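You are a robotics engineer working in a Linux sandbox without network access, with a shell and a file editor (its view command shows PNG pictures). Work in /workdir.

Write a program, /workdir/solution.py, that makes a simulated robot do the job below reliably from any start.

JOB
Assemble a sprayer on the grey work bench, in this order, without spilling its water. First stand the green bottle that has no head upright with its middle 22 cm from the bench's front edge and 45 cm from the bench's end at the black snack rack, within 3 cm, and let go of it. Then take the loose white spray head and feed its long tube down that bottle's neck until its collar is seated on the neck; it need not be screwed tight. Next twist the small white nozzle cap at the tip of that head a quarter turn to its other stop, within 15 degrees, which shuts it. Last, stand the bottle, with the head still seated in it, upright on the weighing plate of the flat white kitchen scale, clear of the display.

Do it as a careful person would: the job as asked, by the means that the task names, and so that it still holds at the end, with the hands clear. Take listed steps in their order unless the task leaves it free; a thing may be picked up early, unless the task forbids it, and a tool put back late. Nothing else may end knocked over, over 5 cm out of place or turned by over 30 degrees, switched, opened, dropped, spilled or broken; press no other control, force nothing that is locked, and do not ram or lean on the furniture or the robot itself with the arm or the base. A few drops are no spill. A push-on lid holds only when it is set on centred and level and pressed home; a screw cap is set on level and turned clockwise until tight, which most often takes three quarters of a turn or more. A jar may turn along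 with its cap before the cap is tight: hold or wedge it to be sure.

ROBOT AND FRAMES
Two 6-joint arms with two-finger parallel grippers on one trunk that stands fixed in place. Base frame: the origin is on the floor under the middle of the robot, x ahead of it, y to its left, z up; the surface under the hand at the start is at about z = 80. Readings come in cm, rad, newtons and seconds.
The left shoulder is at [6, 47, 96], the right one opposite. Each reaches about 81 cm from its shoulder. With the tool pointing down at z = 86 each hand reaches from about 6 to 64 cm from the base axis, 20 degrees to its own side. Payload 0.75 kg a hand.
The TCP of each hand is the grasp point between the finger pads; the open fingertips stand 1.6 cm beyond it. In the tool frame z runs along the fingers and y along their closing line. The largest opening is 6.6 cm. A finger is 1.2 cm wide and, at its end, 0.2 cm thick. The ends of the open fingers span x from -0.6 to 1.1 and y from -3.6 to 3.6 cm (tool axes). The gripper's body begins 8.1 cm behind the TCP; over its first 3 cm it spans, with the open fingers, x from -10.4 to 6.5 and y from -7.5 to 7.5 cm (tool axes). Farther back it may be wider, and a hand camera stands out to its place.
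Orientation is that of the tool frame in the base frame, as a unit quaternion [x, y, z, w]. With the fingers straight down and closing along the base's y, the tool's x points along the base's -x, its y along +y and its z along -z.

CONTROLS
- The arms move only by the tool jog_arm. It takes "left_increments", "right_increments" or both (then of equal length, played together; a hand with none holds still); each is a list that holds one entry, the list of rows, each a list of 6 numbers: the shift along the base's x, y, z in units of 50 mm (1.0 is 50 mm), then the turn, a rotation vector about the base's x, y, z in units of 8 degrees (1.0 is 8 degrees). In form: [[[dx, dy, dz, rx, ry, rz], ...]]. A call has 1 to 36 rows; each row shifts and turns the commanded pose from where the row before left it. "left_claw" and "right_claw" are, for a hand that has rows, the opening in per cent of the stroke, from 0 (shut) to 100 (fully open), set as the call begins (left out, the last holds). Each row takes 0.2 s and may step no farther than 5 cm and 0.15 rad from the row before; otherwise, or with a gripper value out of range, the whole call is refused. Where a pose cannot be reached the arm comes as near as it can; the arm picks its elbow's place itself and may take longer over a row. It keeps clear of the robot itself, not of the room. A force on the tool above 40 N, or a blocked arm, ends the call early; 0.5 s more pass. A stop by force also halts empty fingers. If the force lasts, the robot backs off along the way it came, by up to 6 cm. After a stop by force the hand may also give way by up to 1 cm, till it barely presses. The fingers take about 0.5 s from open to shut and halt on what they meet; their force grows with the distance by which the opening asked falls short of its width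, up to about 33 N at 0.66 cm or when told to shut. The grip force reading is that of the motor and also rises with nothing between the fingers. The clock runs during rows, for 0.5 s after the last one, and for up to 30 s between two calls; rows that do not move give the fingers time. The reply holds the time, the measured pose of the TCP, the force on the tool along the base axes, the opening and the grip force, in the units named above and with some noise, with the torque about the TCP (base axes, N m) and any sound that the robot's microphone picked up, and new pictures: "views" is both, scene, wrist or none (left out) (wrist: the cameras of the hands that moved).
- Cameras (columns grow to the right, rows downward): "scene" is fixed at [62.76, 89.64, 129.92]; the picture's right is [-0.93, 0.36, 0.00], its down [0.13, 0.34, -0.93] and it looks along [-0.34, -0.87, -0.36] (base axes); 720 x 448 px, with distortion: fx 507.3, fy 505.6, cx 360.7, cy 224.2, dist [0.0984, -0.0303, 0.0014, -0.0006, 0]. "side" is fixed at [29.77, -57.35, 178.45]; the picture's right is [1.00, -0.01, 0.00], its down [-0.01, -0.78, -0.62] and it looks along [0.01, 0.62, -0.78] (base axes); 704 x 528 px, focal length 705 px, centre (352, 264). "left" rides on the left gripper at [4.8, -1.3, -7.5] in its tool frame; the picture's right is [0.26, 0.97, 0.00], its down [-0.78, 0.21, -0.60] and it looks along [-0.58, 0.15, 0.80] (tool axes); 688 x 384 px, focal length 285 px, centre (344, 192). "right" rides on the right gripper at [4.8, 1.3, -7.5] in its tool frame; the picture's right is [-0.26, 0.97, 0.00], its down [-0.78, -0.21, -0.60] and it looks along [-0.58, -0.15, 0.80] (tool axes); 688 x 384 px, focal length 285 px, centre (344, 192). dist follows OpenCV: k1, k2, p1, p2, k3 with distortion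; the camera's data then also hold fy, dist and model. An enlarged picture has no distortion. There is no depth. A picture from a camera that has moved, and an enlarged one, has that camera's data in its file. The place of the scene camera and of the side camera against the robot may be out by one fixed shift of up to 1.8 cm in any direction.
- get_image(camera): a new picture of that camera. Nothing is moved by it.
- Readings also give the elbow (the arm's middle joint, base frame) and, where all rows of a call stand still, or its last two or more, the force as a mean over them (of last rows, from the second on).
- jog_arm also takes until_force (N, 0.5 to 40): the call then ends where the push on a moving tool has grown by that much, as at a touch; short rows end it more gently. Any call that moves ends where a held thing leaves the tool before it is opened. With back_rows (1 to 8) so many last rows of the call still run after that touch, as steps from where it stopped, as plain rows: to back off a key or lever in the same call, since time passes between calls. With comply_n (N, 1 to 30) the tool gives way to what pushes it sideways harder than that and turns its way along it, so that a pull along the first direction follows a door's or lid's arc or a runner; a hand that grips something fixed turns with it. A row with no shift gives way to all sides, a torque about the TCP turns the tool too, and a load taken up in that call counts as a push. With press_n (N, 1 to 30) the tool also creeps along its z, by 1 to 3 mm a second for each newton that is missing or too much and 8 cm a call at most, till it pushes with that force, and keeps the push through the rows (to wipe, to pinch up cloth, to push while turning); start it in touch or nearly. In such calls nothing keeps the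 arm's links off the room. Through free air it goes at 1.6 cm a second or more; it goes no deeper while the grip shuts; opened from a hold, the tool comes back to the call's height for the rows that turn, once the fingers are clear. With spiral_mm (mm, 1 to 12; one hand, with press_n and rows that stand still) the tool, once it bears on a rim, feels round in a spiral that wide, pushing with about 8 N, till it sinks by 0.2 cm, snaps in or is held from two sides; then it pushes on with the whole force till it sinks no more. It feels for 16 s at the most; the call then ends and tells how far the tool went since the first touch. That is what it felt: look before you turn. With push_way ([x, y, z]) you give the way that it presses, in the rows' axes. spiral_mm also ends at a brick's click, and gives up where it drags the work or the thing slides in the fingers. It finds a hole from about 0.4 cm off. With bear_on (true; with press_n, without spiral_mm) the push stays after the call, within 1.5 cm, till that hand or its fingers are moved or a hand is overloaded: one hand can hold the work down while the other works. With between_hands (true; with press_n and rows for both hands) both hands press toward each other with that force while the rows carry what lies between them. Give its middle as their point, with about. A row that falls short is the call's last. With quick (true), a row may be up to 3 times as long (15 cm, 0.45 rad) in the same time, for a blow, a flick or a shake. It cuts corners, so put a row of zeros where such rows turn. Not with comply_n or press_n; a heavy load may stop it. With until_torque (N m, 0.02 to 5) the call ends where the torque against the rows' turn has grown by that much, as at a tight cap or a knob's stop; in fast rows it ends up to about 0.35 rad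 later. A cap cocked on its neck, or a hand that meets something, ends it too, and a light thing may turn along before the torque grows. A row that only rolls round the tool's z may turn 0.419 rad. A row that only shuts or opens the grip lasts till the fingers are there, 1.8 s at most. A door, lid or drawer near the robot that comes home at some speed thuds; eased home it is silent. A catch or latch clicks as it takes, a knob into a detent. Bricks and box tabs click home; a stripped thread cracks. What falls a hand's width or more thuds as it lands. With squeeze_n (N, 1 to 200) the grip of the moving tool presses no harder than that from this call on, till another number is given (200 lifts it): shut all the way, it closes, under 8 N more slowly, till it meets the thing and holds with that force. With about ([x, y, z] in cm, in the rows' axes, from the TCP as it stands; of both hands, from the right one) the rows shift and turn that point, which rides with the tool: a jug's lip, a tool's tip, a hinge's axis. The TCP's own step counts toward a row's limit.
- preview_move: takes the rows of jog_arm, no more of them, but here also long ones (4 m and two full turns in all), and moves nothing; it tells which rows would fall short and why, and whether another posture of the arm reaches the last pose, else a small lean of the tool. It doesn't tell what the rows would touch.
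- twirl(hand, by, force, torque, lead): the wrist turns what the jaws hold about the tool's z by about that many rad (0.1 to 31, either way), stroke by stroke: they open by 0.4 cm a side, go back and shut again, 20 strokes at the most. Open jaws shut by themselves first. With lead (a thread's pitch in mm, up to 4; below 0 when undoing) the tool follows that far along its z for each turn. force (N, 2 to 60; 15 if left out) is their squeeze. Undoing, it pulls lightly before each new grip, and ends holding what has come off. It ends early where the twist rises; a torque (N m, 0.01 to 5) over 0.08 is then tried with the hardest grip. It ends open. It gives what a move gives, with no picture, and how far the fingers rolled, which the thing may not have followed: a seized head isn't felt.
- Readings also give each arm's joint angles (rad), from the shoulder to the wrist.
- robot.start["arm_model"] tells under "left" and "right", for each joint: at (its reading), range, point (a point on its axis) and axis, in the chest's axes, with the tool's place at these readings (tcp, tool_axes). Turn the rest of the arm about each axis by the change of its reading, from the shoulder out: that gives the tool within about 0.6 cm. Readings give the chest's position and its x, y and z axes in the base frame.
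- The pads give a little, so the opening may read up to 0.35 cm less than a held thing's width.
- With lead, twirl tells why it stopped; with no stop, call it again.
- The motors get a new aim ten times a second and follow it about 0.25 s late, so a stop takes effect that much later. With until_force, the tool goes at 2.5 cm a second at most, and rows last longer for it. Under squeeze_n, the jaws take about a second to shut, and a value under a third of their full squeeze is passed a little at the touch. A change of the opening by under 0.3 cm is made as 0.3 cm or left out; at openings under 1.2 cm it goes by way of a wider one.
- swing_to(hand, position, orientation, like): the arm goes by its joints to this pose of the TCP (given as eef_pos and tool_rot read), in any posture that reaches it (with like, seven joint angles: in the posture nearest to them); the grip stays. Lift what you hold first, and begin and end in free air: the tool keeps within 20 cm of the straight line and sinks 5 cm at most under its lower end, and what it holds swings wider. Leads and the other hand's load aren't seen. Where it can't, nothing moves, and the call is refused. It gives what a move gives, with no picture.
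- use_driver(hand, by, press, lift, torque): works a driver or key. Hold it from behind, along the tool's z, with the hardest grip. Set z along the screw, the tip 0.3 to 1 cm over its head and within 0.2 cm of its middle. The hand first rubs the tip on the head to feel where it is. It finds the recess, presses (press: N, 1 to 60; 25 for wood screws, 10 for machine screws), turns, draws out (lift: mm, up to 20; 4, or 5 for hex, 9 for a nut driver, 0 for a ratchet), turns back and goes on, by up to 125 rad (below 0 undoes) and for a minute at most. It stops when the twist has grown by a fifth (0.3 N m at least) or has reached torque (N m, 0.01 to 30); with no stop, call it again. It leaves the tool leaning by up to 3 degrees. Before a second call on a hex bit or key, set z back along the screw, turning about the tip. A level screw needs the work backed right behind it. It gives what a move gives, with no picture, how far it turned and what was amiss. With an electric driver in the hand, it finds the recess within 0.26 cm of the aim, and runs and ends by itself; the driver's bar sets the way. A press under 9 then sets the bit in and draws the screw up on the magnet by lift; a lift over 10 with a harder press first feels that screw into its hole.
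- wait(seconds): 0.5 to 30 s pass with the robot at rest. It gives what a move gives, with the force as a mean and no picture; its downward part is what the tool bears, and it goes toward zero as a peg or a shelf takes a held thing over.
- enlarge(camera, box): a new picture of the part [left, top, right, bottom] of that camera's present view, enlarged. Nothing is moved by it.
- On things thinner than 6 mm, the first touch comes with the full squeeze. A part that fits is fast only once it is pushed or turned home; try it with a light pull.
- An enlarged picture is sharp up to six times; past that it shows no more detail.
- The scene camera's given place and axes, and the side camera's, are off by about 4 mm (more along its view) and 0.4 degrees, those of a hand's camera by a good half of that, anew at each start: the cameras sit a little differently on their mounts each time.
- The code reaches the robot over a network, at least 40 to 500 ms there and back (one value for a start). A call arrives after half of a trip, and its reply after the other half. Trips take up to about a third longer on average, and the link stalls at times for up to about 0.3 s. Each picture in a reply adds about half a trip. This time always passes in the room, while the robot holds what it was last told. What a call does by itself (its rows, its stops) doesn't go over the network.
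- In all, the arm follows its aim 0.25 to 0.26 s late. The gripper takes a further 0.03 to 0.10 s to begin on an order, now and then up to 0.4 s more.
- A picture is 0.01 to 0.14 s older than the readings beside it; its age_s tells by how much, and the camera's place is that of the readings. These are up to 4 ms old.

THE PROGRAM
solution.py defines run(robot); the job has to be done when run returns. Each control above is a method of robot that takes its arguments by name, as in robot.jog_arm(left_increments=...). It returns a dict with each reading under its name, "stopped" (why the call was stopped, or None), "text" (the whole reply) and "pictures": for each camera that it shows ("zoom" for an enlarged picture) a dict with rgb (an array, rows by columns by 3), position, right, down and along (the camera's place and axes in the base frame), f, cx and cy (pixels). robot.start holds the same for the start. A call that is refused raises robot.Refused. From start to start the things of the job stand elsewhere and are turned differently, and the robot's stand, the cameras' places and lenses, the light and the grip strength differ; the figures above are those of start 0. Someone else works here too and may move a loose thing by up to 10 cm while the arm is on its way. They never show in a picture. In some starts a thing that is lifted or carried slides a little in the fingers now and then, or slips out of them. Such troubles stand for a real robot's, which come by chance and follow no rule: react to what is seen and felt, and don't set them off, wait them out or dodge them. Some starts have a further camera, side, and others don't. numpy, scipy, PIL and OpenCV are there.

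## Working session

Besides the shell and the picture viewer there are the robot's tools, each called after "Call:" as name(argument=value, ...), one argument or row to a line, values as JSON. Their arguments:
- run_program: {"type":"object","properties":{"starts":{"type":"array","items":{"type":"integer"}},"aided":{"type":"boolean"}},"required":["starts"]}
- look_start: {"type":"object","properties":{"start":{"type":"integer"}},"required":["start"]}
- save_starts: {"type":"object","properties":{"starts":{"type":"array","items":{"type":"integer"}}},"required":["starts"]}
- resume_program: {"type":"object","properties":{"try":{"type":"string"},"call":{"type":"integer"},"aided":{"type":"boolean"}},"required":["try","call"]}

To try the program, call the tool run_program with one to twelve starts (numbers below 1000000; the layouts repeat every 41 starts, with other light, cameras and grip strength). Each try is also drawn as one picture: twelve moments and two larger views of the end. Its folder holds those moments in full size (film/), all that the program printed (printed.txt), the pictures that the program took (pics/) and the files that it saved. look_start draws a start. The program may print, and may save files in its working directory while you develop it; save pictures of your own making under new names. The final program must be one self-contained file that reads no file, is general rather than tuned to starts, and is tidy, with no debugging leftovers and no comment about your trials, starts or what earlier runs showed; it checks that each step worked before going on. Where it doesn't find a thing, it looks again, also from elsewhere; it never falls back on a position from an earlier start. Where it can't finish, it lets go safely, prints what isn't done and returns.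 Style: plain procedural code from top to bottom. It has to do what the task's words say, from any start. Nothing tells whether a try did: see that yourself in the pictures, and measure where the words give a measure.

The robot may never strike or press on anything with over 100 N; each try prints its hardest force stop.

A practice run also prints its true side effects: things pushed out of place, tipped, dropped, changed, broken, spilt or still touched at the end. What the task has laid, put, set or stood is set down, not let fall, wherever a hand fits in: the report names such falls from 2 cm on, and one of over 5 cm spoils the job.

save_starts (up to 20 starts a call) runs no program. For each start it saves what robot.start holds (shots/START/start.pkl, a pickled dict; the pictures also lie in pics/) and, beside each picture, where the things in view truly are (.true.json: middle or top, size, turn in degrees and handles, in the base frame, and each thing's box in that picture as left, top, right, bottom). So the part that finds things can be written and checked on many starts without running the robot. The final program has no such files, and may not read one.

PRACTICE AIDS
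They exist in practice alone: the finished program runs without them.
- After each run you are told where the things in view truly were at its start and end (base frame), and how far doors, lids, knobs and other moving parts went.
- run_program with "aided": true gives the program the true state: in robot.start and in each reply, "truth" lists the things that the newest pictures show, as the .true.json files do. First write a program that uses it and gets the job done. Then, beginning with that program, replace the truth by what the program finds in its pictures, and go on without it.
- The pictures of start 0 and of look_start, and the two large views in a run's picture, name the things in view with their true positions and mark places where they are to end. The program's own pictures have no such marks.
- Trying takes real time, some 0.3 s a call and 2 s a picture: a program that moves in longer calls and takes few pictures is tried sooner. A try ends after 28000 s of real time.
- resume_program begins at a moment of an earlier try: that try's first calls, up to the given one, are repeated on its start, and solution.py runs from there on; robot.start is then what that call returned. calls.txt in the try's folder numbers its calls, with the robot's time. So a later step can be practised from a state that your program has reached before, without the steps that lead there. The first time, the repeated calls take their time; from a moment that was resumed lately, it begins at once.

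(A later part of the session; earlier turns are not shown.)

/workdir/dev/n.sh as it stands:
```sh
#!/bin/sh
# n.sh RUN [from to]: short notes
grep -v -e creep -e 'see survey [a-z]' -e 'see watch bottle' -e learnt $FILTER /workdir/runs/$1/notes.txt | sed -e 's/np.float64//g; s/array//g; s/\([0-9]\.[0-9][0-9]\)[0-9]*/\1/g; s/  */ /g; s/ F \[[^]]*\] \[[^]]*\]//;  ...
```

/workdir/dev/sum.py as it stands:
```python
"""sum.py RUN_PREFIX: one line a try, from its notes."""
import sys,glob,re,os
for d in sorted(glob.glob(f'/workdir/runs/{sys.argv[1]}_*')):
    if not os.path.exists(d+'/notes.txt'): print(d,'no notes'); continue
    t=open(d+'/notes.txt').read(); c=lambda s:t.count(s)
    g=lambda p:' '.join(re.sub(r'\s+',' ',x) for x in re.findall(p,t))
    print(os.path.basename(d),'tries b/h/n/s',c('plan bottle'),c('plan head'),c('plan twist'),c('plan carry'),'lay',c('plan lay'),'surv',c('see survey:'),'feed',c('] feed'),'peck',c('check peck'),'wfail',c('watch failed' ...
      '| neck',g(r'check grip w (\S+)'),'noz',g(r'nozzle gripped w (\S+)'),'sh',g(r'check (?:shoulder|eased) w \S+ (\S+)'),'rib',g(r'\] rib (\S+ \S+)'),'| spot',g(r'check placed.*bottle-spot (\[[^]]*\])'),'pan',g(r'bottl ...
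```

Call:
run_program(
  starts=[112,113,114,115,116,117,118,119,120,121,122,123],
  aided=true,
)

```text
start 112: the program ran to its end; ended at 286 s after 133 calls; force stops 0; side effects: none; picture: runs/022_start112/film.png
truly, at the start (base frame, cm): green spray bottle middle [66.1, 13.8, 87.1], turned -144.0 degrees; strip for the arms' bases top [40.0, -24.0, 80.0], turned -90.0 degrees; hooded spray head middle [32.3, 35.5, 82.5], turned -89.0 degrees; green bottle's nozzle middle [32.4, 29.2, 89.6], turned to 90.0 degrees (shut 0.0, open 90.0); kitchen scale pan top [44.0, -17.0, 81.8], turned -90.0 degrees; trigger middle [32.3, 32.3, 87.8], turned to -0.0 degrees (shut 0.0, open 20.0); kitchen scale tare button middle [33.6, -22.5, 81.9], slid to -0.0 (shut 0.0, open 0.2); kitchen scale middle [42.2, -17.0, 80.9], turned -90.0 degrees
truly, at the end (base frame, cm): green spray bottle middle [45.1, -17.3, 88.9], turned -159.0 degrees; strip for the arms' bases top [40.0, -24.0, 80.0], turned -90.0 degrees; hooded spray head middle [44.9, -16.6, 92.5], turned -77.0 degrees; green bottle's nozzle middle [43.7, -11.4, 100.5], turned to 0.0 degrees (shut 0.0, open 90.0); kitchen scale pan top [44.0, -17.0, 81.8], turned -90.0 degrees; trigger middle [44.0, -12.4, 97.0], turned to -0.0 degrees (shut 0.0, open 20.0); kitchen scale middle [42.2, -17.0, 80.9], turned -90.0 degrees; kitchen scale tare button middle [33.6, -22.5, 81.9], slid to -0.0 (shut 0.0, open 0.2); cleaning cloth middle [64.3, -44.3, 80.3], its own corners [[58.6, -35.8, 80.4], [56.6, -50.4, 80.4], [69.7, -52.6, 80.3], [71.6, -38.0, 80.5]], 100% lying open
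truly, parts that move: green bottle's nozzle turns from 0 (shut) to 90 (open) degrees: 90 at the start, -0 to 90 on the way, 0 at the end; trigger turns from 0 (shut) to 20 (open) degrees: -0 at the start, -0 to -0 on the way, -0 at the end; kitchen scale tare button slides from 0 (shut) to 2 (open) mm: -0 at the start, -0 to -0 on the way, -0 at the end

start 113: the program ran to its end; ended at 333 s after 135 calls; force stops 0; side effects: none; picture: runs/022_start113/film.png
truly, at the start (base frame, cm): green spray bottle middle [70.4, 18.1, 87.1], turned 57.0 degrees; strip for the arms' bases top [35.0, -19.0, 80.0], turned -90.0 degrees; hooded spray head middle [49.3, 40.0, 82.5], turned -91.0 degrees; green bottle's nozzle middle [49.3, 33.6, 89.6], turned to 90.0 degrees (shut 0.0, open 90.0); kitchen scale pan top [59.9, -12.0, 81.8], turned -90.0 degrees; trigger middle [49.3, 36.7, 87.8], turned to -0.0 degrees (shut 0.0, open 20.0); sponge middle [57.0, -56.0, 81.6]
truly, at the end (base frame, cm): green spray bottle middle [60.3, -12.1, 88.9], turned 36.0 degrees; strip for the arms' bases top [35.0, -19.0, 80.0], turned -90.0 degrees; hooded spray head middle [59.6, -11.8, 92.5], turned -25.0 degrees; green bottle's nozzle middle [54.8, -9.6, 100.5], turned to 0.0 degrees (shut 0.0, open 90.0); kitchen scale pan top [59.9, -12.0, 81.8], turned -90.0 degrees; trigger middle [55.7, -10.0, 97.0], turned to -0.0 degrees (shut 0.0, open 20.0); kitchen scale tare button middle [49.5, -17.5, 81.9], slid to -0.0 (shut 0.0, open 0.2); kitchen scale middle [58.1, -12.0, 80.9], turned -90.0 degrees; pink-collared spray head middle [90.0, -13.2, 97.3], turned -90.0 degrees; pink bottle's nozzle middle [90.0, -8.5, 105.2], turned to 0.0 degrees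 (shut 0.0, open 90.0); trigger middle [90.0, -9.4, 102.0], turned to -0.0 degrees (shut 0.0, open 20.0); cleaning cloth middle [59.3, -39.3, 80.3], its own corners [[53.6, -30.8, 80.4], [51.6, -45.4, 80.4], [64.7, -47.6, 80.3], [66.6, -32.9, 80.5]], 100% lying open; pink spray bottle middle [90.0, -14.0, 94.4], turned -90.0 degrees; red-collared spray head middle [90.0, 0.8, 97.3], turned -90.0 degrees; clear bottle's nozzle middle [90.0, 5.5, 105.2], turned to 90.0 degrees (shut 0.0, open 90.0); trigger middle [90.0, 4.6, 102.0], turned to -0.0 degrees (shut 0.0, open 20.0)
truly, parts that move: green bottle's nozzle turns from 0 (shut) to 90 (open) degrees: 90 at the start, -0 to 90 on the way, 0 at the end; trigger turns from 0 (shut) to 20 (open) degrees: -0 at the start, -0 to -0 on the way, -0 at the end; pink bottle's nozzle turns from 0 (shut) to 90 (open) degrees: 90 at the start, 90 to 90 on the way, 90 at the end; trigger turns from 0 (shut) to 20 (open) degrees: -0 at the start, -0 to -0 on the way, -0 at the end; clear bottle's nozzle turns from 0 (shut) to 90 (open) degrees: 90 at the start, 90 to 90 on the way, 90 at the end; trigger turns from 0 (shut) to 20 (open) degrees: -0 at the start, -0 to -0 on the way, -0 at the end; trigger turns from 0 (shut) to 20 (open) degrees: -0 at the start, -0 to -0 on the way, -0 at the end; pink bottle's nozzle turns from 0 (shut) to 90 (open) degrees: 0 at the start, 0 to 0 on the way, 0 at the end

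start 114: the program ran to its end; ended at 408 s after 173 calls; force stops 0; side effects: none; picture: runs/022_start114/film.png
truly, at the start (base frame, cm): green spray bottle middle [54.8, 4.3, 87.1], turned -173.0 degrees; strip for the arms' bases top [35.0, -29.0, 80.0], turned -90.0 degrees; hooded spray head middle [26.9, 23.9, 89.4], turned 102.0 degrees; green bottle's nozzle middle [28.1, 18.1, 81.9], turned to 90.0 degrees (shut 0.0, open 90.0); kitchen scale pan top [38.1, -22.0, 81.8], turned -90.0 degrees; trigger middle [27.9, 19.3, 85.3], turned to -0.0 degrees (shut 0.0, open 20.0); kitchen scale middle [36.3, -22.0, 80.9], turned -90.0 degrees; kitchen scale tare button middle [27.7, -27.5, 81.9], slid to -0.0 (shut 0.0, open 0.2)
truly, at the end (base frame, cm): green spray bottle middle [37.8, -21.4, 88.9], turned 178.0 degrees; strip for the arms' bases top [35.0, -29.0, 80.0], turned -90.0 degrees; hooded spray head middle [37.9, -20.7, 92.5], turned -101.0 degrees; green bottle's nozzle middle [38.9, -15.5, 100.5], turned to 0.0 degrees (shut 0.0, open 90.0); kitchen scale pan top [38.1, -22.0, 81.8], turned -90.0 degrees; trigger middle [38.7, -16.5, 97.0], turned to -0.0 degrees (shut 0.0, open 20.0); kitchen scale tare button middle [27.7, -27.5, 81.9], slid to -0.0 (shut 0.0, open 0.2); kitchen scale middle [36.3, -22.0, 80.9], turned -90.0 degrees
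truly, parts that move: green bottle's nozzle turns from 0 (shut) to 90 (open) degrees: 90 at the start, -0 to 90 on the way, 0 at the end; trigger turns from 0 (shut) to 20 (open) degrees: -0 at the start, -0 to -0 on the way, -0 at the end; kitchen scale tare button slides from 0 (shut) to 2 (open) mm: -0 at the start, -0 to -0 on the way, -0 at the end; trigger turns from 0 (shut) to 20 (open) degrees: -0 at the start, -0 to -0 on the way, -0 at the end; pink bottle's nozzle turns from 0 (shut) to 90 (open) degrees: 90 at the start, 0 to 90 on the way, 90 at the end; trigger turns from 0 (shut) to 20 (open) degrees: -0 at the start, -0 to -0 on the way, -0 at the end; clear bottle's nozzle turns from 0 (shut) to 90 (open) degrees: 90 at the start, 90 to 90 on the way, 90 at the end; trigger turns from 0 (shut) to 20 (open) degrees: -0 at the start, -0 to -0 on the way, -0 at the end

start 115: the program ran to its end; ended at 596 s after 312 calls; force stops 0; side effects: none; picture: runs/022_start115/film.png
truly, at the start (base frame, cm): green spray bottle middle [68.2, 14.7, 87.1], turned 52.0 degrees; strip for the arms' bases top [45.0, -24.0, 80.0], turned -90.0 degrees; hooded spray head middle [37.5, 27.7, 89.4], turned 79.0 degrees; green bottle's nozzle middle [36.4, 21.9, 81.9], turned to 90.0 degrees (shut 0.0, open 90.0); kitchen scale pan top [49.0, -17.0, 81.8], turned -90.0 degrees; trigger middle [36.6, 23.1, 85.3], turned to -0.0 degrees (shut 0.0, open 20.0); kitchen scale tare button middle [38.6, -22.5, 81.9], slid to -0.0 (shut 0.0, open 0.2)
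truly, at the end (base frame, cm): green spray bottle middle [49.5, -17.1, 88.9], turned 47.0 degrees; strip for the arms' bases top [45.0, -24.0, 80.0], turned -90.0 degrees; hooded spray head middle [49.6, -16.4, 92.5], turned -100.0 degrees; green bottle's nozzle middle [50.5, -11.2, 100.5], turned to 0.0 degrees (shut 0.0, open 90.0); kitchen scale pan top [49.0, -17.0, 81.8], turned -90.0 degrees; trigger middle [50.3, -12.2, 97.0], turned to -0.0 degrees (shut 0.0, open 20.0); kitchen scale tare button middle [38.6, -22.5, 81.9], slid to -0.0 (shut 0.0, open 0.2); kitchen scale middle [47.2, -17.0, 80.9], turned -90.0 degrees; cleaning cloth middle [69.3, -44.3, 80.3], its own corners [[63.6, -35.8, 80.4], [61.6, -50.4, 80.4], [74.7, -52.6, 80.3], [76.6, -37.9, 80.5]], 100% lying open
truly, parts that move: green bottle's nozzle turns from 0 (shut) to 90 (open) degrees: 90 at the start, -0 to 90 on the way, 0 at the end; trigger turns from 0 (shut) to 20 (open) degrees: -0 at the start, -0 to -0 on the way, -0 at the end; kitchen scale tare button slides from 0 (shut) to 2 (open) mm: -0 at the start, -0 to -0 on the way, -0 at the end; top black drawer unit drawer slides from 0 (shut) to 485 (open) mm: 0 at the start, 0 to 0 on the way, 0 at the end; trigger turns from 0 (shut) to 20 (open) degrees: -0 at the start, -0 to -0 on the way, -0 at the end; trigger turns from 0 (shut) to 20 (open) degrees: -0 at the start, -0 to -0 on the way, -0 at the end; pink bottle's nozzle turns from 0 (shut) to 90 (open) degrees: 90 at the start, 90 to 90 on the way, 90 at the end

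start 116: the program ran to its end; ended at 378 s after 156 calls; force stops 0; side effects: none; picture: runs/022_start116/film.png
truly, at the start (base frame, cm): green spray bottle middle [60.2, 9.4, 87.1], turned -137.0 degrees; strip for the arms' bases top [40.0, -24.0, 80.0], turned -90.0 degrees; hooded spray head middle [28.3, 35.6, 82.5], turned -94.0 degrees; green bottle's nozzle middle [27.9, 29.3, 89.6], turned to 90.0 degrees (shut 0.0, open 90.0); kitchen scale pan top [40.4, -17.0, 81.8], turned -90.0 degrees; trigger middle [28.1, 32.4, 87.8], turned to -0.0 degrees (shut 0.0, open 20.0); kitchen scale middle [38.6, -17.0, 80.9], turned -90.0 degrees; kitchen scale tare button middle [30.0, -22.5, 81.9], slid to -0.0 (shut 0.0, open 0.2)
truly, at the end (base frame, cm): green spray bottle middle [41.2, -17.0, 88.9], turned -147.0 degrees; strip for the arms' bases top [40.0, -24.0, 80.0], turned -90.0 degrees; hooded spray head middle [41.0, -16.3, 92.5], turned -76.0 degrees; green bottle's nozzle middle [39.8, -11.2, 100.5], turned to 0.0 degrees (shut 0.0, open 90.0); kitchen scale pan top [40.4, -17.0, 81.8], turned -90.0 degrees; trigger middle [40.0, -12.1, 97.0], turned to -0.0 degrees (shut 0.0, open 20.0); kitchen scale middle [38.6, -17.0, 80.9], turned -90.0 degrees; kitchen scale tare button middle [30.0, -22.5, 81.9], slid to -0.0 (shut 0.0, open 0.2)
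truly, parts that move: green bottle's nozzle turns from 0 (shut) to 90 (open) degrees: 90 at the start, -0 to 90 on the way, 0 at the end; trigger turns from 0 (shut) to 20 (open) degrees: -0 at the start, -0 to -0 on the way, -0 at the end; kitchen scale tare button slides from 0 (shut) to 2 (open) mm: -0 at the start, -0 to -0 on the way, -0 at the end; trigger turns from 0 (shut) to 20 (open) degrees: -0 at the start, -0 to -0 on the way, -0 at the end; trigger turns from 0 (shut) to 20 (open) degrees: -0 at the start, -0 to -0 on the way, -0 at the end; trigger turns from 0 (shut) to 20 (open) degrees: -0 at the start, -0 to -0 on the way, -0 at the end

start 117: the program ran to its end; ended at 296 s after 118 calls; force stops 0; side effects: none; picture: runs/022_start117/film.png
truly, at the start (base frame, cm): green spray bottle middle [55.2, 3.7, 87.1], turned 168.0 degrees; strip for the arms' bases top [35.0, -29.0, 80.0], turned -90.0 degrees; hooded spray head middle [28.2, 30.0, 82.5], turned -94.0 degrees; green bottle's nozzle middle [27.8, 23.7, 89.6], turned to 90.0 degrees (shut 0.0, open 90.0); kitchen scale pan top [39.1, -22.0, 81.8], turned -90.0 degrees; trigger middle [28.0, 26.8, 87.8], turned to -0.0 degrees (shut 0.0, open 20.0); kitchen scale middle [37.3, -22.0, 80.9], turned -90.0 degrees; kitchen scale tare button middle [28.7, -27.5, 81.9], slid to -0.0 (shut 0.0, open 0.2)
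truly, at the end (base frame, cm): green spray bottle middle [39.4, -21.4, 88.9], turned 158.0 degrees; strip for the arms' bases top [35.0, -29.0, 80.0], turned -90.0 degrees; hooded spray head middle [39.3, -20.7, 92.5], turned -83.0 degrees; green bottle's nozzle middle [38.7, -15.5, 100.5], turned to 0.0 degrees (shut 0.0, open 90.0); kitchen scale pan top [39.1, -22.0, 81.8], turned -90.0 degrees; trigger middle [38.8, -16.5, 97.0], turned to -0.0 degrees (shut 0.0, open 20.0); kitchen scale middle [37.3, -22.0, 80.9], turned -90.0 degrees; kitchen scale tare button middle [28.7, -27.5, 81.9], slid to -0.0 (shut 0.0, open 0.2); cleaning cloth middle [59.3, -49.3, 80.3], its own corners [[53.6, -40.8, 80.4], [51.6, -55.4, 80.4], [64.7, -57.6, 80.3], [66.6, -42.9, 80.5]], 100% lying open
truly, parts that move: green bottle's nozzle turns from 0 (shut) to 90 (open) degrees: 90 at the start, -0 to 90 on the way, 0 at the end; trigger turns from 0 (shut) to 20 (open) degrees: -0 at the start, -0 to -0 on the way, -0 at the end; kitchen scale tare button slides from 0 (shut) to 2 (open) mm: -0 at the start, -0 to -0 on the way, -0 at the end; trigger turns from 0 (shut) to 20 (open) degrees: -0 at the start, -0 to -0 on the way, -0 at the end; pink bottle's nozzle turns from 0 (shut) to 90 (open) degrees: 90 at the start, 90 to 90 on the way, 90 at the end; trigger turns from 0 (shut) to 20 (open) degrees: -0 at the start, -0 to -0 on the way, -0 at the end; clear bottle's nozzle turns from 0 (shut) to 90 (open) degrees: 90 at the start, 90 to 90 on the way, 90 at the end; trigger turns from 0 (shut) to 20 (open) degrees: -0 at the start, -0 to -0 on the way, -0 at the end

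start 118: the program ran to its end; ended at 344 s after 150 calls; force stops 0; side effects: none; picture: runs/022_start118/film.png
truly, at the start (base frame, cm): green spray bottle middle [67.8, 11.7, 87.1], turned -150.0 degrees; strip for the arms' bases top [45.0, -24.0, 80.0], turned -90.0 degrees; hooded spray head middle [35.8, 34.1, 82.5], turned -90.0 degrees; green bottle's nozzle middle [35.8, 27.8, 89.6], turned to 90.0 degrees (shut 0.0, open 90.0); kitchen scale pan top [48.2, -17.0, 81.8], turned -90.0 degrees; trigger middle [35.8, 30.9, 87.8], turned to -0.0 degrees (shut 0.0, open 20.0); kitchen scale tare button middle [37.8, -22.5, 81.9], slid to -0.0 (shut 0.0, open 0.2); kitchen scale middle [46.4, -17.0, 80.9], turned -90.0 degrees
truly, at the end (base frame, cm): green spray bottle middle [48.9, -17.0, 88.9], turned -159.0 degrees; strip for the arms' bases top [45.0, -24.0, 80.0], turned -90.0 degrees; hooded spray head middle [48.6, -16.3, 92.5], turned -71.0 degrees; green bottle's nozzle middle [46.9, -11.3, 100.5], turned to 0.0 degrees (shut 0.0, open 90.0); kitchen scale pan top [48.2, -17.0, 81.8], turned -90.0 degrees; trigger middle [47.2, -12.2, 97.0], turned to -0.0 degrees (shut 0.0, open 20.0); kitchen scale tare button middle [37.8, -22.5, 81.9], slid to -0.0 (shut 0.0, open 0.2); kitchen scale middle [46.4, -17.0, 80.9], turned -90.0 degrees
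truly, parts that move: green bottle's nozzle turns from 0 (shut) to 90 (open) degrees: 90 at the start, -0 to 90 on the way, 0 at the end; trigger turns from 0 (shut) to 20 (open) degrees: -0 at the start, -0 to -0 on the way, -0 at the end; kitchen scale tare button slides from 0 (shut) to 2 (open) mm: -0 at the start, -0 to -0 on the way, -0 at the end; trigger turns from 0 (shut) to 20 (open) degrees: -0 at the start, -0 to -0 on the way, -0 at the end; pink bottle's nozzle turns from 0 (shut) to 90 (open) degrees: 90 at the start, 90 to 90 on the way, 90 at the end; trigger turns from 0 (shut) to 20 (open) degrees: -0 at the start, -0 to -0 on the way, -0 at the end; clear bottle's nozzle turns from 0 (shut) to 90 (open) degrees: 90 at the start, 90 to 90 on the way, 90 at the end; trigger turns from 0 (shut) to 20 (open) degrees: -0 at the start, -0 to -0 on the way, -0 at the end

start 119: the program ran to its end; ended at 441 s after 193 calls; force stops 0; side effects: none; picture: runs/022_start119/film.png
truly, at the start (base frame, cm): green spray bottle middle [68.6, 14.8, 87.1], turned 10.0 degrees; strip for the arms' bases top [45.0, -24.0, 80.0], turned -90.0 degrees; hooded spray head middle [57.4, 26.9, 89.6], turned 121.0 degrees; green bottle's nozzle middle [59.4, 23.4, 81.0], turned to 90.0 degrees (shut 0.0, open 90.0); kitchen scale pan top [66.0, -17.0, 81.8], turned -90.0 degrees; trigger middle [59.2, 23.8, 84.5], turned to -0.0 degrees (shut 0.0, open 20.0); kitchen scale tare button middle [55.6, -22.5, 81.9], slid to -0.0 (shut 0.0, open 0.2)
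truly, at the end (base frame, cm): green spray bottle middle [66.3, -17.4, 88.9], turned -27.0 degrees; strip for the arms' bases top [45.0, -24.0, 80.0], turned -90.0 degrees; hooded spray head middle [66.7, -16.8, 92.5], turned -124.0 degrees; green bottle's nozzle middle [69.6, -12.5, 100.5], turned to 0.0 degrees (shut 0.0, open 90.0); kitchen scale pan top [66.0, -17.0, 81.8], turned -90.0 degrees; trigger middle [69.1, -13.3, 97.0], turned to -0.0 degrees (shut 0.0, open 20.0); kitchen scale tare button middle [55.6, -22.5, 81.9], slid to -0.0 (shut 0.0, open 0.2); kitchen scale middle [64.2, -17.0, 80.9], turned -90.0 degrees; pink bottle's nozzle middle [100.0, -13.5, 105.2], turned to 0.0 degrees (shut 0.0, open 90.0); pink-collared spray head middle [100.0, -18.2, 97.3], turned -90.0 degrees; trigger middle [100.0, -14.4, 102.0], turned to -0.0 degrees (shut 0.0, open 20.0); cleaning cloth middle [69.3, -44.3, 80.3], its own corners [[63.6, -35.8, 80.4], [61.6, -50.4, 80.4], [74.7, -52.6, 80.3], [76.6, -37.9, 80.5]], 100% lying open
truly, parts that move: green bottle's nozzle turns from 0 (shut) to 90 (open) degrees: 90 at the start, -0 to 90 on the way, 0 at the end; trigger turns from 0 (shut) to 20 (open) degrees: -0 at the start, -0 to -0 on the way, -0 at the end; kitchen scale tare button slides from 0 (shut) to 2 (open) mm: -0 at the start, -0 to -0 on the way, -0 at the end; trigger turns from 0 (shut) to 20 (open) degrees: -0 at the start, -0 to -0 on the way, -0 at the end; pink bottle's nozzle turns from 0 (shut) to 90 (open) degrees: 90 at the start, 0 to 90 on the way, 0 at the end; trigger turns from 0 (shut) to 20 (open) degrees: -0 at the start, -0 to -0 on the way, -0 at the end; clear bottle's nozzle turns from 0 (shut) to 90 (open) degrees: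 90 at the start, 90 to 90 on the way, 90 at the end; trigger turns from 0 (shut) to 20 (open) degrees: -0 at the start, -0 to -0 on the way, -0 at the end

start 120: the program ran to its end; ended at 406 s after 187 calls; force stops 0; side effects: none; picture: runs/022_start120/film.png
truly, at the start (base frame, cm): green spray bottle middle [67.0, 15.1, 87.1], turned 40.0 degrees; strip for the arms' bases top [35.0, -19.0, 80.0], turned -90.0 degrees; hooded spray head middle [46.8, 35.4, 89.4], turned 114.0 degrees; green bottle's nozzle middle [49.2, 29.9, 81.9], turned to 90.0 degrees (shut 0.0, open 90.0); kitchen scale pan top [58.1, -12.0, 81.8], turned -90.0 degrees; trigger middle [48.7, 31.1, 85.3], turned to -0.0 degrees (shut 0.0, open 20.0); sponge middle [57.0, -56.0, 81.6]
truly, at the end (base frame, cm): green spray bottle middle [58.4, -12.1, 88.9], turned 20.0 degrees; strip for the arms' bases top [35.0, -19.0, 80.0], turned -90.0 degrees; hooded spray head middle [58.6, -11.4, 92.5], turned -108.0 degrees; green bottle's nozzle middle [60.2, -6.3, 100.5], turned to 0.0 degrees (shut 0.0, open 90.0); kitchen scale pan top [58.1, -12.0, 81.8], turned -90.0 degrees; trigger middle [59.9, -7.3, 97.0], turned to -0.0 degrees (shut 0.0, open 20.0); kitchen scale tare button middle [47.7, -17.5, 81.9], slid to -0.0 (shut 0.0, open 0.2); kitchen scale middle [56.3, -12.0, 80.9], turned -90.0 degrees; pink-collared spray head middle [90.0, -13.2, 97.3], turned -90.0 degrees; pink bottle's nozzle middle [90.0, -8.5, 105.2], turned to 0.0 degrees (shut 0.0, open 90.0); trigger middle [90.0, -9.4, 102.0], turned to -0.0 degrees (shut 0.0, open 20.0); cleaning cloth middle [59.3, -39.3, 80.3], its own corners [[53.6, -30.8, 80.4], [51.6, -45.4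, 80.4], [64.7, -47.6, 80.3], [66.6, -32.9, 80.5]], 100% lying open; pink spray bottle middle [90.0, -14.0, 94.4], turned -90.0 degrees; red-collared spray head middle [90.0, 0.8, 97.3], turned -90.0 degrees; clear bottle's nozzle middle [90.0, 5.5, 105.2], turned to 90.0 degrees (shut 0.0, open 90.0); trigger middle [90.0, 4.6, 102.0], turned to -0.0 degrees (shut 0.0, open 20.0)
truly, parts that move: green bottle's nozzle turns from 0 (shut) to 90 (open) degrees: 90 at the start, -0 to 90 on the way, 0 at the end; trigger turns from 0 (shut) to 20 (open) degrees: -0 at the start, -0 to -0 on the way, -0 at the end; kitchen scale tare button slides from 0 (shut) to 2 (open) mm: -0 at the start, -0 to -0 on the way, -0 at the end; pink bottle's nozzle turns from 0 (shut) to 90 (open) degrees: 90 at the start, 90 to 90 on the way, 90 at the end; trigger turns from 0 (shut) to 20 (open) degrees: -0 at the start, -0 to -0 on the way, -0 at the end; trigger turns from 0 (shut) to 20 (open) degrees: -0 at the start, -0 to -0 on the way, -0 at the end; clear bottle's nozzle turns from 0 (shut) to 90 (open) degrees: 90 at the start, 90 to 90 on the way, 90 at the end; trigger turns from 0 (shut) to 20 (open) degrees: -0 at the start, -0 to -0 on the way, -0 at the end

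start 121: the program ran to its end; ended at 703 s after 257 calls; force stops 0; side effects: none; picture: runs/022_start121/film.png
truly, at the start (base frame, cm): green spray bottle middle [60.7, 11.4, 87.1], turned -58.0 degrees; strip for the arms' bases top [40.0, -24.0, 80.0], turned -90.0 degrees; hooded spray head middle [55.4, 33.1, 82.0], turned 126.0 degrees; green bottle's nozzle middle [52.0, 24.1, 81.3], turned to 90.0 degrees (shut 0.0, open 90.0); kitchen scale pan top [58.3, -17.0, 81.8], turned -90.0 degrees; kitchen scale tare button middle [47.9, -22.5, 81.9], slid to -0.0 (shut 0.0, open 0.2); trigger middle [54.2, 27.0, 81.6], turned to -0.0 degrees (shut 0.0, open 20.0); kitchen scale middle [56.5, -17.0, 80.9], turned -90.0 degrees
truly, at the end (base frame, cm): green spray bottle middle [48.4, 5.1, 87.1], turned -69.0 degrees; strip for the arms' bases top [40.0, -24.0, 80.0], turned -90.0 degrees; hooded spray head middle [55.5, 30.7, 82.0], turned 124.0 degrees; green bottle's nozzle middle [51.8, 22.0, 81.3], turned to 90.0 degrees (shut 0.0, open 90.0); kitchen scale pan top [58.3, -17.0, 81.8], turned -90.0 degrees; kitchen scale tare button middle [47.9, -22.5, 81.9], slid to -0.0 (shut 0.0, open 0.2); kitchen scale middle [56.5, -17.0, 80.9], turned -90.0 degrees; trigger middle [54.1, 24.7, 81.6], turned to -0.0 degrees (shut 0.0, open 20.0); cleaning cloth middle [68.2, 36.3, 80.3], its own corners [[56.6, 47.1, 80.5], [57.2, 25.4, 80.3], [79.2, 25.9, 80.3], [78.6, 47.6, 80.3]], 100% lying open; cleaning cloth middle [64.3, -44.3, 80.3], its own corners [[58.6, -35.8, 80.4], [56.6, -50.4, 80.4], [69.7, -52.6, 80.3], [71.6, -38.0, 80.5]], 100% lying open
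truly, parts that move: green bottle's nozzle turns from 0 (shut) to 90 (open) degrees: 90 at the start, 90 to 90 on the way, 90 at the end; kitchen scale tare button slides from 0 (shut) to 2 (open) mm: -0 at the start, -0 to -0 on the way, -0 at the end; trigger turns from 0 (shut) to 20 (open) degrees: -0 at the start, -0 to -0 on the way, -0 at the end; trigger turns from 0 (shut) to 20 (open) degrees: -0 at the start, -0 to -0 on the way, -0 at the end; trigger turns from 0 (shut) to 20 (open) degrees: -0 at the start, -0 to -0 on the way, -0 at the end; trigger turns from 0 (shut) to 20 (open) degrees: -0 at the start, -0 to -0 on the way, -0 at the end; trigger turns from 0 (shut) to 20 (open) degrees: -0 at the start, -0 to -0 on the way, -0 at the end; trigger turns from 0 (shut) to 20 (open) degrees: -0 at the start, -0 to -0 on the way, -0 at the end
Not done: seat the head in the bottle; shut the nozzle; stand the sprayer on the scale

start 122: the program ran to its end; ended at 361 s after 180 calls; force stops 0; side effects: none; picture: runs/022_start122/film.png
truly, at the start (base frame, cm): green spray bottle middle [60.1, 15.4, 87.1], turned -115.0 degrees; strip for the arms' bases top [40.0, -19.0, 80.0], turned -90.0 degrees; hooded spray head middle [32.6, 40.6, 82.5], turned -92.0 degrees; green bottle's nozzle middle [32.4, 34.3, 89.6], turned to 90.0 degrees (shut 0.0, open 90.0); kitchen scale pan top [42.9, -12.0, 81.8], turned -90.0 degrees; trigger middle [32.5, 37.4, 87.8], turned to -0.0 degrees (shut 0.0, open 20.0); kitchen scale tare button middle [32.5, -17.5, 81.9], slid to -0.0 (shut 0.0, open 0.2)
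truly, at the end (base frame, cm): green spray bottle middle [42.9, -11.6, 88.9], turned -121.0 degrees; strip for the arms' bases top [40.0, -19.0, 80.0], turned -90.0 degrees; hooded spray head middle [42.6, -10.9, 92.5], turned -70.0 degrees; green bottle's nozzle middle [40.8, -6.0, 100.5], turned to 0.0 degrees (shut 0.0, open 90.0); kitchen scale pan top [42.9, -12.0, 81.8], turned -90.0 degrees; trigger middle [41.2, -6.9, 97.0], turned to -0.0 degrees (shut 0.0, open 20.0); kitchen scale tare button middle [32.5, -17.5, 81.9], slid to -0.0 (shut 0.0, open 0.2); kitchen scale middle [41.1, -12.0, 80.9], turned -90.0 degrees
truly, parts that move: green bottle's nozzle turns from 0 (shut) to 90 (open) degrees: 90 at the start, -0 to 90 on the way, 0 at the end; trigger turns from 0 (shut) to 20 (open) degrees: -0 at the start, -0 to -0 on the way, -0 at the end; kitchen scale tare button slides from 0 (shut) to 2 (open) mm: -0 at the start, -0 to -0 on the way, -0 at the end; trigger turns from 0 (shut) to 20 (open) degrees: -0 at the start, -0 to -0 on the way, -0 at the end; trigger turns from 0 (shut) to 20 (open) degrees: -0 at the start, -0 to -0 on the way, -0 at the end; trigger turns from 0 (shut) to 20 (open) degrees: -0 at the start, -0 to -0 on the way, -0 at the end; pink bottle's nozzle turns from 0 (shut) to 90 (open) degrees: 0 at the start, 0 to 0 on the way, 0 at the end; trigger turns from 0 (shut) to 20 (open) degrees: -0 at the start, -0 to -0 on the way, -0 at the end

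start 123: the simulator could not run this start; take another
```

```bash
cd /workdir && python3 dev/sum.py 022 | cut -c1-290; W=220 dev/n.sh 022_start121 | sed -n 8,70p
```

```text
022_start112 tries b/h/n/s 1 1 1 1 lay 0 surv 3 feed 2 peck 2 wfail 0 stop 0 ref 0 | neck 2.49 noz 1.47 sh 5.39 5.38 rib -0.73 17.96167 | spot [ 0.7 -0.9 0. ] pan [ 1.1 -0.3 1.8]  
022_start113 tries b/h/n/s 1 1 1 1 lay 0 surv 3 feed 3 peck 1 wfail 0 stop 0 ref 1 | neck 2.34 noz 1.46 sh 5.38 5.38 rib -2.80 18.664404 | spot [0. 0. 0.] pan [ 0.4 -0.1 1.8]  
022_start114 tries b/h/n/s 1 1 1 2 lay 1 surv 6 feed 3 peck 1 wfail 0 stop 1 ref 0 | neck 2.54 noz 1.44 sh 5.03 0.00 4.91 4.64 rib 1.33 11.961792 | spot [ 0.4 -0.6 0. ] pan [ 4.6 17.2 0. ] [-0.3 0.6 1.8]  
022_start115 tries b/h/n/s 1 1 1 1 lay 1 surv 5 feed 3 peck 16 wfail 0 stop 0 ref 0 | neck 2.46 noz 1.43 sh 5.48 5.48 rib 0.94 6.184065 | spot [ 1. -0.5 0. ] pan [ 0.5 -0.1 1.8]  
022_start116 tries b/h/n/s 1 1 1 1 lay 0 surv 4 feed 3 peck 3 wfail 0 stop 0 ref 0 | neck 2.44 noz 1.39 sh 5.28 5.25 rib 3.26 8.907366 | spot [ 0.2 -1.1 0. ] pan [0.8 0. 1.8]  
022_start117 tries b/h/n/s 1 1 1 1 lay 0 surv 3 feed 2 peck 1 wfail 0 stop 0 ref 0 | neck 2.52 noz 1.38 sh 5.42 5.41 rib 1.75 9.599919 | spot [-0.2 -1. 0. ] pan [0.3 0.6 1.8]  
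022_start118 tries b/h/n/s 1 1 1 1 lay 0 surv 3 feed 2 peck 3 wfail 0 stop 0 ref 0 | neck 2.47 noz 1.44 sh 5.42 5.42 rib -1.24 17.356428 | spot [0.1 0.5 0. ] pan [0.7 0. 1.8]  
022_start119 tries b/h/n/s 1 1 1 1 lay 1 surv 5 feed 3 peck 3 wfail 0 stop 0 ref 1 | neck 2.44 noz 1.49 sh 5.25 5.25 rib 1.95 11.847629 | spot [0.2 2.9 0. ] pan [ 0.3 -0.4 1.8]  
022_start120 tries b/h/n/s 1 1 1 1 lay 1 surv 4 feed 2 peck 4 wfail 0 stop 0 ref 0 | neck 2.44 noz 1.44 sh 5.40 5.40 rib 1.43 11.451286 | spot [ 0. -0.8 0. ] pan [ 0.3 -0.1 1.8]  
022_start121 tries b/h/n/s 1 4 0 0 lay 0 surv 4 feed 21 peck 0 wfail 8 stop 0 ref 8 | neck 2.43 noz  sh  rib  | spot [-0.6 -0.9 0. ] pan  Not done: seat the head in the bottle; shut the nozzle; stan 
022_start122 tries b/h/n/s 1 1 1 1 lay 0 surv 3 feed 3 peck 5 wfail 0 stop 0 ref 0 | neck 2.36 noz 1.48 sh 5.40 5.20 rib -1.22 13.349795 | spot [-0.5 0.2 0. ] pan [0. 0.4 1.8]  
[14 t=46] check grip w 2.43 6.61 TRUE bottle [60.7 11.3 80. ] tilt 0
[16 t=50] check over w 2.43 6.61 TRUE bottle [48.5 5.2 81.3] tilt 1
[17 t=52] check down w 2.43 6.61 z 115.58 TRUE bottle [48.4 5.1 80. ] tilt 0 rel [ 4.34 26.96 -11.68] fit-true [-12.16 -7.13 0.18] [-2.1 -0.9 -2. ] 
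[20 t=56] see placed: bottle 0.63/94 [ 0.6 0.4 -0. -0. -0.1 0. ] eye [-0.1 0. 0.2 0.2 0.5 0. ]
[22 t=60] check placed w 6.57 6.61 TRUE bottle [48.4 5.1 80. ] tilt 0 spot err [ 0.58 -0.24 0. ] bottle-spot [-0.6 -0.9 0. ]
[22 t=60] plan head 1.81 76.00 [ 0.34 0.21 1.06 -0.03 1.81 0.93] [ 1.02 0.33 1.57 -1.89 0.83 -1.11] [ 0. -1. 0.] [42, 99]
[25 t=71] see close in 4: head 0.76/296 [ 0.5 -0.1 0.2 -2.2 -1. -0.7] eye [-0. -0.1 -0.1 0. 0. -0.1]
[28 t=76] see close in 0: head 0.76/279 [ 0.5 -0.1 0.2 -1.4 -0.8 -0.5] eye [ 0. -0. 0. -0.2 -0. 0. ]
[30 t=80] check grip head w 3.19 6.61 TRUE bottle [48.4 5.1 80. ] tilt 0 tcp in head [0.35 0.51 0.23]
[31 t=85] swing refused left [ 0.34 0.21 1.06 -0.05 1.81 0.95] [ 1.02 0.33 1.57 -1.89 0.83 -1.11] it found no way there; nothing moved
[36 t=97] see watch head: head 0.58/131 [ 0.2 -0.4 0.2 0.2 -1. -0.9] eye [ 0.4 0. -0.4 -0.6 -0.3 0. ]
[38 t=103] see watch head: head 0.38/171 [ 1.3 0.5 -0.3 2.2 -0.6 8.1] eye [ 0.2 -0.3 0.3 -0. -0.4 -0.8]
[38 t=103] see watch: bottle 0.56/123 head 0.56/133 bottle 0.51/129 head 0.39/178
[38 t=103] check watch w 3.12 6.61 TRUE bottle [48.4 5.1 80. ] tilt 0 rel [-0.6 -0.57 15.71] fit-true [-0.11 0.1 0.61] [-0.1 -0.1 0.7] 
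[38 t=103] feed 16.32 miss 0.90 gap [0.61 1.98]
[44 t=114] see watch head: head 0.38/175 [-0.1 0.3 0.5 -1.2 -0.2 -0.5] eye [ 0. -0. 0. 0. 0. -0.1]
[46 t=120] see watch head: head 0.52/132 [-0.3 -0.3 0.7 0.2 -0.3 -0.4] eye [ 0. 0.1 -0. 0. 0. 0.1]
[46 t=120] see watch: bottle 0.50/129 head 0.38/175 bottle 0.56/123 head 0.52/127
[46 t=120] check watch w 3.12 6.61 TRUE bottle [48.4 5.1 80. ] tilt 0 rel [-0.05 -1.11 13.91] fit-true [-0.14 -0.03 0.53] [-0.1 -0.1 0.3] 
[46 t=120] feed 14.43 miss 0.58 gap [0.34 1.3 ]
[50 t=127] see watch head: head 0.52/129 [-0.3 -0.3 0.5 0.4 -0.6 -0.2] eye [ 0. 0.1 -0. 0. 0. 0. ]
[52 t=134] see watch head: head 0.38/174 [-0.1 -0. 0.4 -0.8 -0.5 0. ] eye [0. 0. 0. 0. 0. 0.]
[52 t=134] see watch: bottle 0.56/122 head 0.50/128 bottle 0.53/129 head 0.38/175
[52 t=134] check watch w 3.12 6.61 TRUE bottle [48.4 5.1 80. ] tilt 0 rel [-0.04 -0.86 14.06] fit-true [-0.09 0. 0.39] [-0.1 -0.4 0.4] 
[52 t=134] feed 14.43 miss 0.16 gap [0.09 0.6 ]
[55 t=141] see watch head: head 0.16/184 [ 1.9 0.7 3.4 0.6 -3.3 2.3] eye [-0.2 0.1 -0.3 -0.6 0.1 0.4]
[57 t=148] see watch head: head 0.55/106 [-0.4 -0.4 0.7 -0.8 0.3 -0.3] eye [ 0. 0.1 -0. 0. -0. 0. ]
[57 t=148] watch failed
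[57 t=148] feed 9.39 miss 0.11 gap [0.11 0.63]
[62 t=158] see watch head: head 0.43/130 [-0.2 -0.3 0.4 -0.3 0.4 0.1] eye [ 0. 0. -0. 0. -0. 0.]
[64 t=164] see watch head: head 0.38/175 [-0.2 0.4 0.5 -0.9 0. -0.1] eye [ 0. -0.1 -0. -0. -0. -0.1]
[64 t=164] see watch: bottle 0.57/122 head 0.44/130 bottle 0.51/129 head 0.38/181
[64 t=164] check watch w 3.12 6.61 TRUE bottle [48.4 5.1 80. ] tilt 0 rel [-0.12 -0.81 16.2 ] fit-true [-0.16 0.08 0.65] [-0.4 0. 0.7] 
[64 t=164] feed 16.85 miss 0.21 gap [0.11 0.7 ]
[67 t=172] see watch head: head 0.18/187 [ 1.9 1.2 3.3 2. -1. -1.7] eye [-0.2 0. -0.3 -0.5 0.1 0.5]
[69 t=179] see watch head: head 0.55/109 [-0.4 -0.4 0.8 -0.8 0.4 -0.5] eye [ 0. 0.1 0. 0.1 -0. 0.1]
[69 t=179] watch failed
[69 t=179] feed 9.33 miss 0.27 gap [0.12 0.85]
[72 t=187] swing refused left [ 1.02 0.36 1.54 -1.91 0.84 -1.11] [ 0.34 0.21 1.06 -0.05 1.81 0.95] it found no way there; nothing moved
[80 t=212] check seated w 6.61 6.61 TRUE bottle [48.4 5.1 80. ] tilt 0 rel [ 4.2 26.55 -11.68] fit-true [ -4.38 -26.84 21.01] [-109.8 -21.5 96.2] 
[87 t=221] see survey: bottle 0.50/121 bottle 0.65/133 head 0.52/209 head 0.55/215 head 0.56/199 edge 0.74/123 edge 0.75/132 edge 0.52/82
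[87 t=221] plan head 1.81 75.71 [ 0.36 0.21 1.06 -0.05 1.81 0.94] [ 1.02 0.36 1.53 -1.88 0.82 -1.13] [ 0. -1. 0.] [42, 98]
[90 t=254] see close in 4: head 0.77/295 [ 0.7 0. 0.5 -2. -1.5 -0.4] eye [-0. -0.1 -0.3 0.1 0.2 -0.1]
[93 t=258] see close in 0: head 0.76/277 [ 0.7 0. 0.5 -1.1 -1.4 -0.4] eye [-0. -0. -0. -0.2 -0. 0. ]
[96 t=264] check grip head w 3.15 6.61 TRUE bottle [48.4 5.1 80. ] tilt 0 tcp in head [0.39 0.67 0.01]
[97 t=268] swing refused left [ 0.35 0.21 1.06 -0.06 1.81 0.94] [ 1.02 0.36 1.53 -1.88 0.82 -1.13] it found no way there; nothing moved
[102 t=281] see watch head: head 0.59/126 [ 0.2 -0.2 0.6 -0.2 0.5 0.1] eye [ 0.2 -0. 0. -0. -0.1 -0.2]
[104 t=287] see watch head: head 0.37/162 [ 0.1 0.1 0.5 -1.2 -0.1 -0. ] eye [ 0.2 -0.1 -0. 0. -0. -0.3]
[104 t=287] see watch: bottle 0.54/123 head 0.56/131 bottle 0.51/130 head 0.38/185
[104 t=287] check watch w 2.93 6.61 TRUE bottle [48.4 5.1 80. ] tilt 0 rel [-1.07 -1.29 15.02] fit-true [-0.19 0.13 0.57] [-0.4 0.3 0.6] 
[104 t=287] feed 15.58 miss 1.81 gap [1.12 3.91]
[107 t=294] see watch head: head 0.37/172 [ 0. -0.1 0.5 -1.1 -0.5 0. ] eye [ 0. 0. 0. 0. 0. -0.]
[109 t=300] see watch head: head 0.47/133 [-0. -0.4 0.6 0. -0.6 -0.5] eye [ 0. 0. -0. -0. 0. 0.]
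[109 t=300] see watch: bottle 0.51/130 head 0.37/173 bottle 0.56/123 head 0.47/130
[109 t=300] check watch w 2.93 6.61 TRUE bottle [48.4 5.1 80. ] tilt 0 rel [-0.02 -0.91 13.9 ] fit-true [-0.24 -0.02 0.61] [-0.3 -0.5 0.3] 
[109 t=300] feed 14.50 miss 0.17 gap [0.14 0.2 ]
[112 t=308] see watch head: head 0.53/109 [-0.2 -0.4 0.8 -0.7 0.3 -0.8] eye [ 0. 0.1 -0. 0. -0. 0. ]
[114 t=314] see watch head: head 0.18/186 [ 1.9 0.5 3.6 0.6 -6. -0.9] eye [-0.2 0. -0.3 -0.6 0.2 0.4]
[114 t=314] watch failed
[114 t=314] feed 9.49 miss 0.12 gap [0.05 0.74]
[118 t=323] see watch head: head 0.36/177 [-0.1 0. 0.5 -0.8 -0.1 0.5] eye [ 0. -0. 0. 0. -0. -0.]
[120 t=330] see watch head: head 0.47/136 [ 0.1 -0.3 0.6 -0.4 0.4 0.1] eye [ 0. 0. 0. 0. -0. 0.]
[120 t=330] see watch: bottle 0.50/130 head 0.36/178 bottle 0.55/123 head 0.44/131
```

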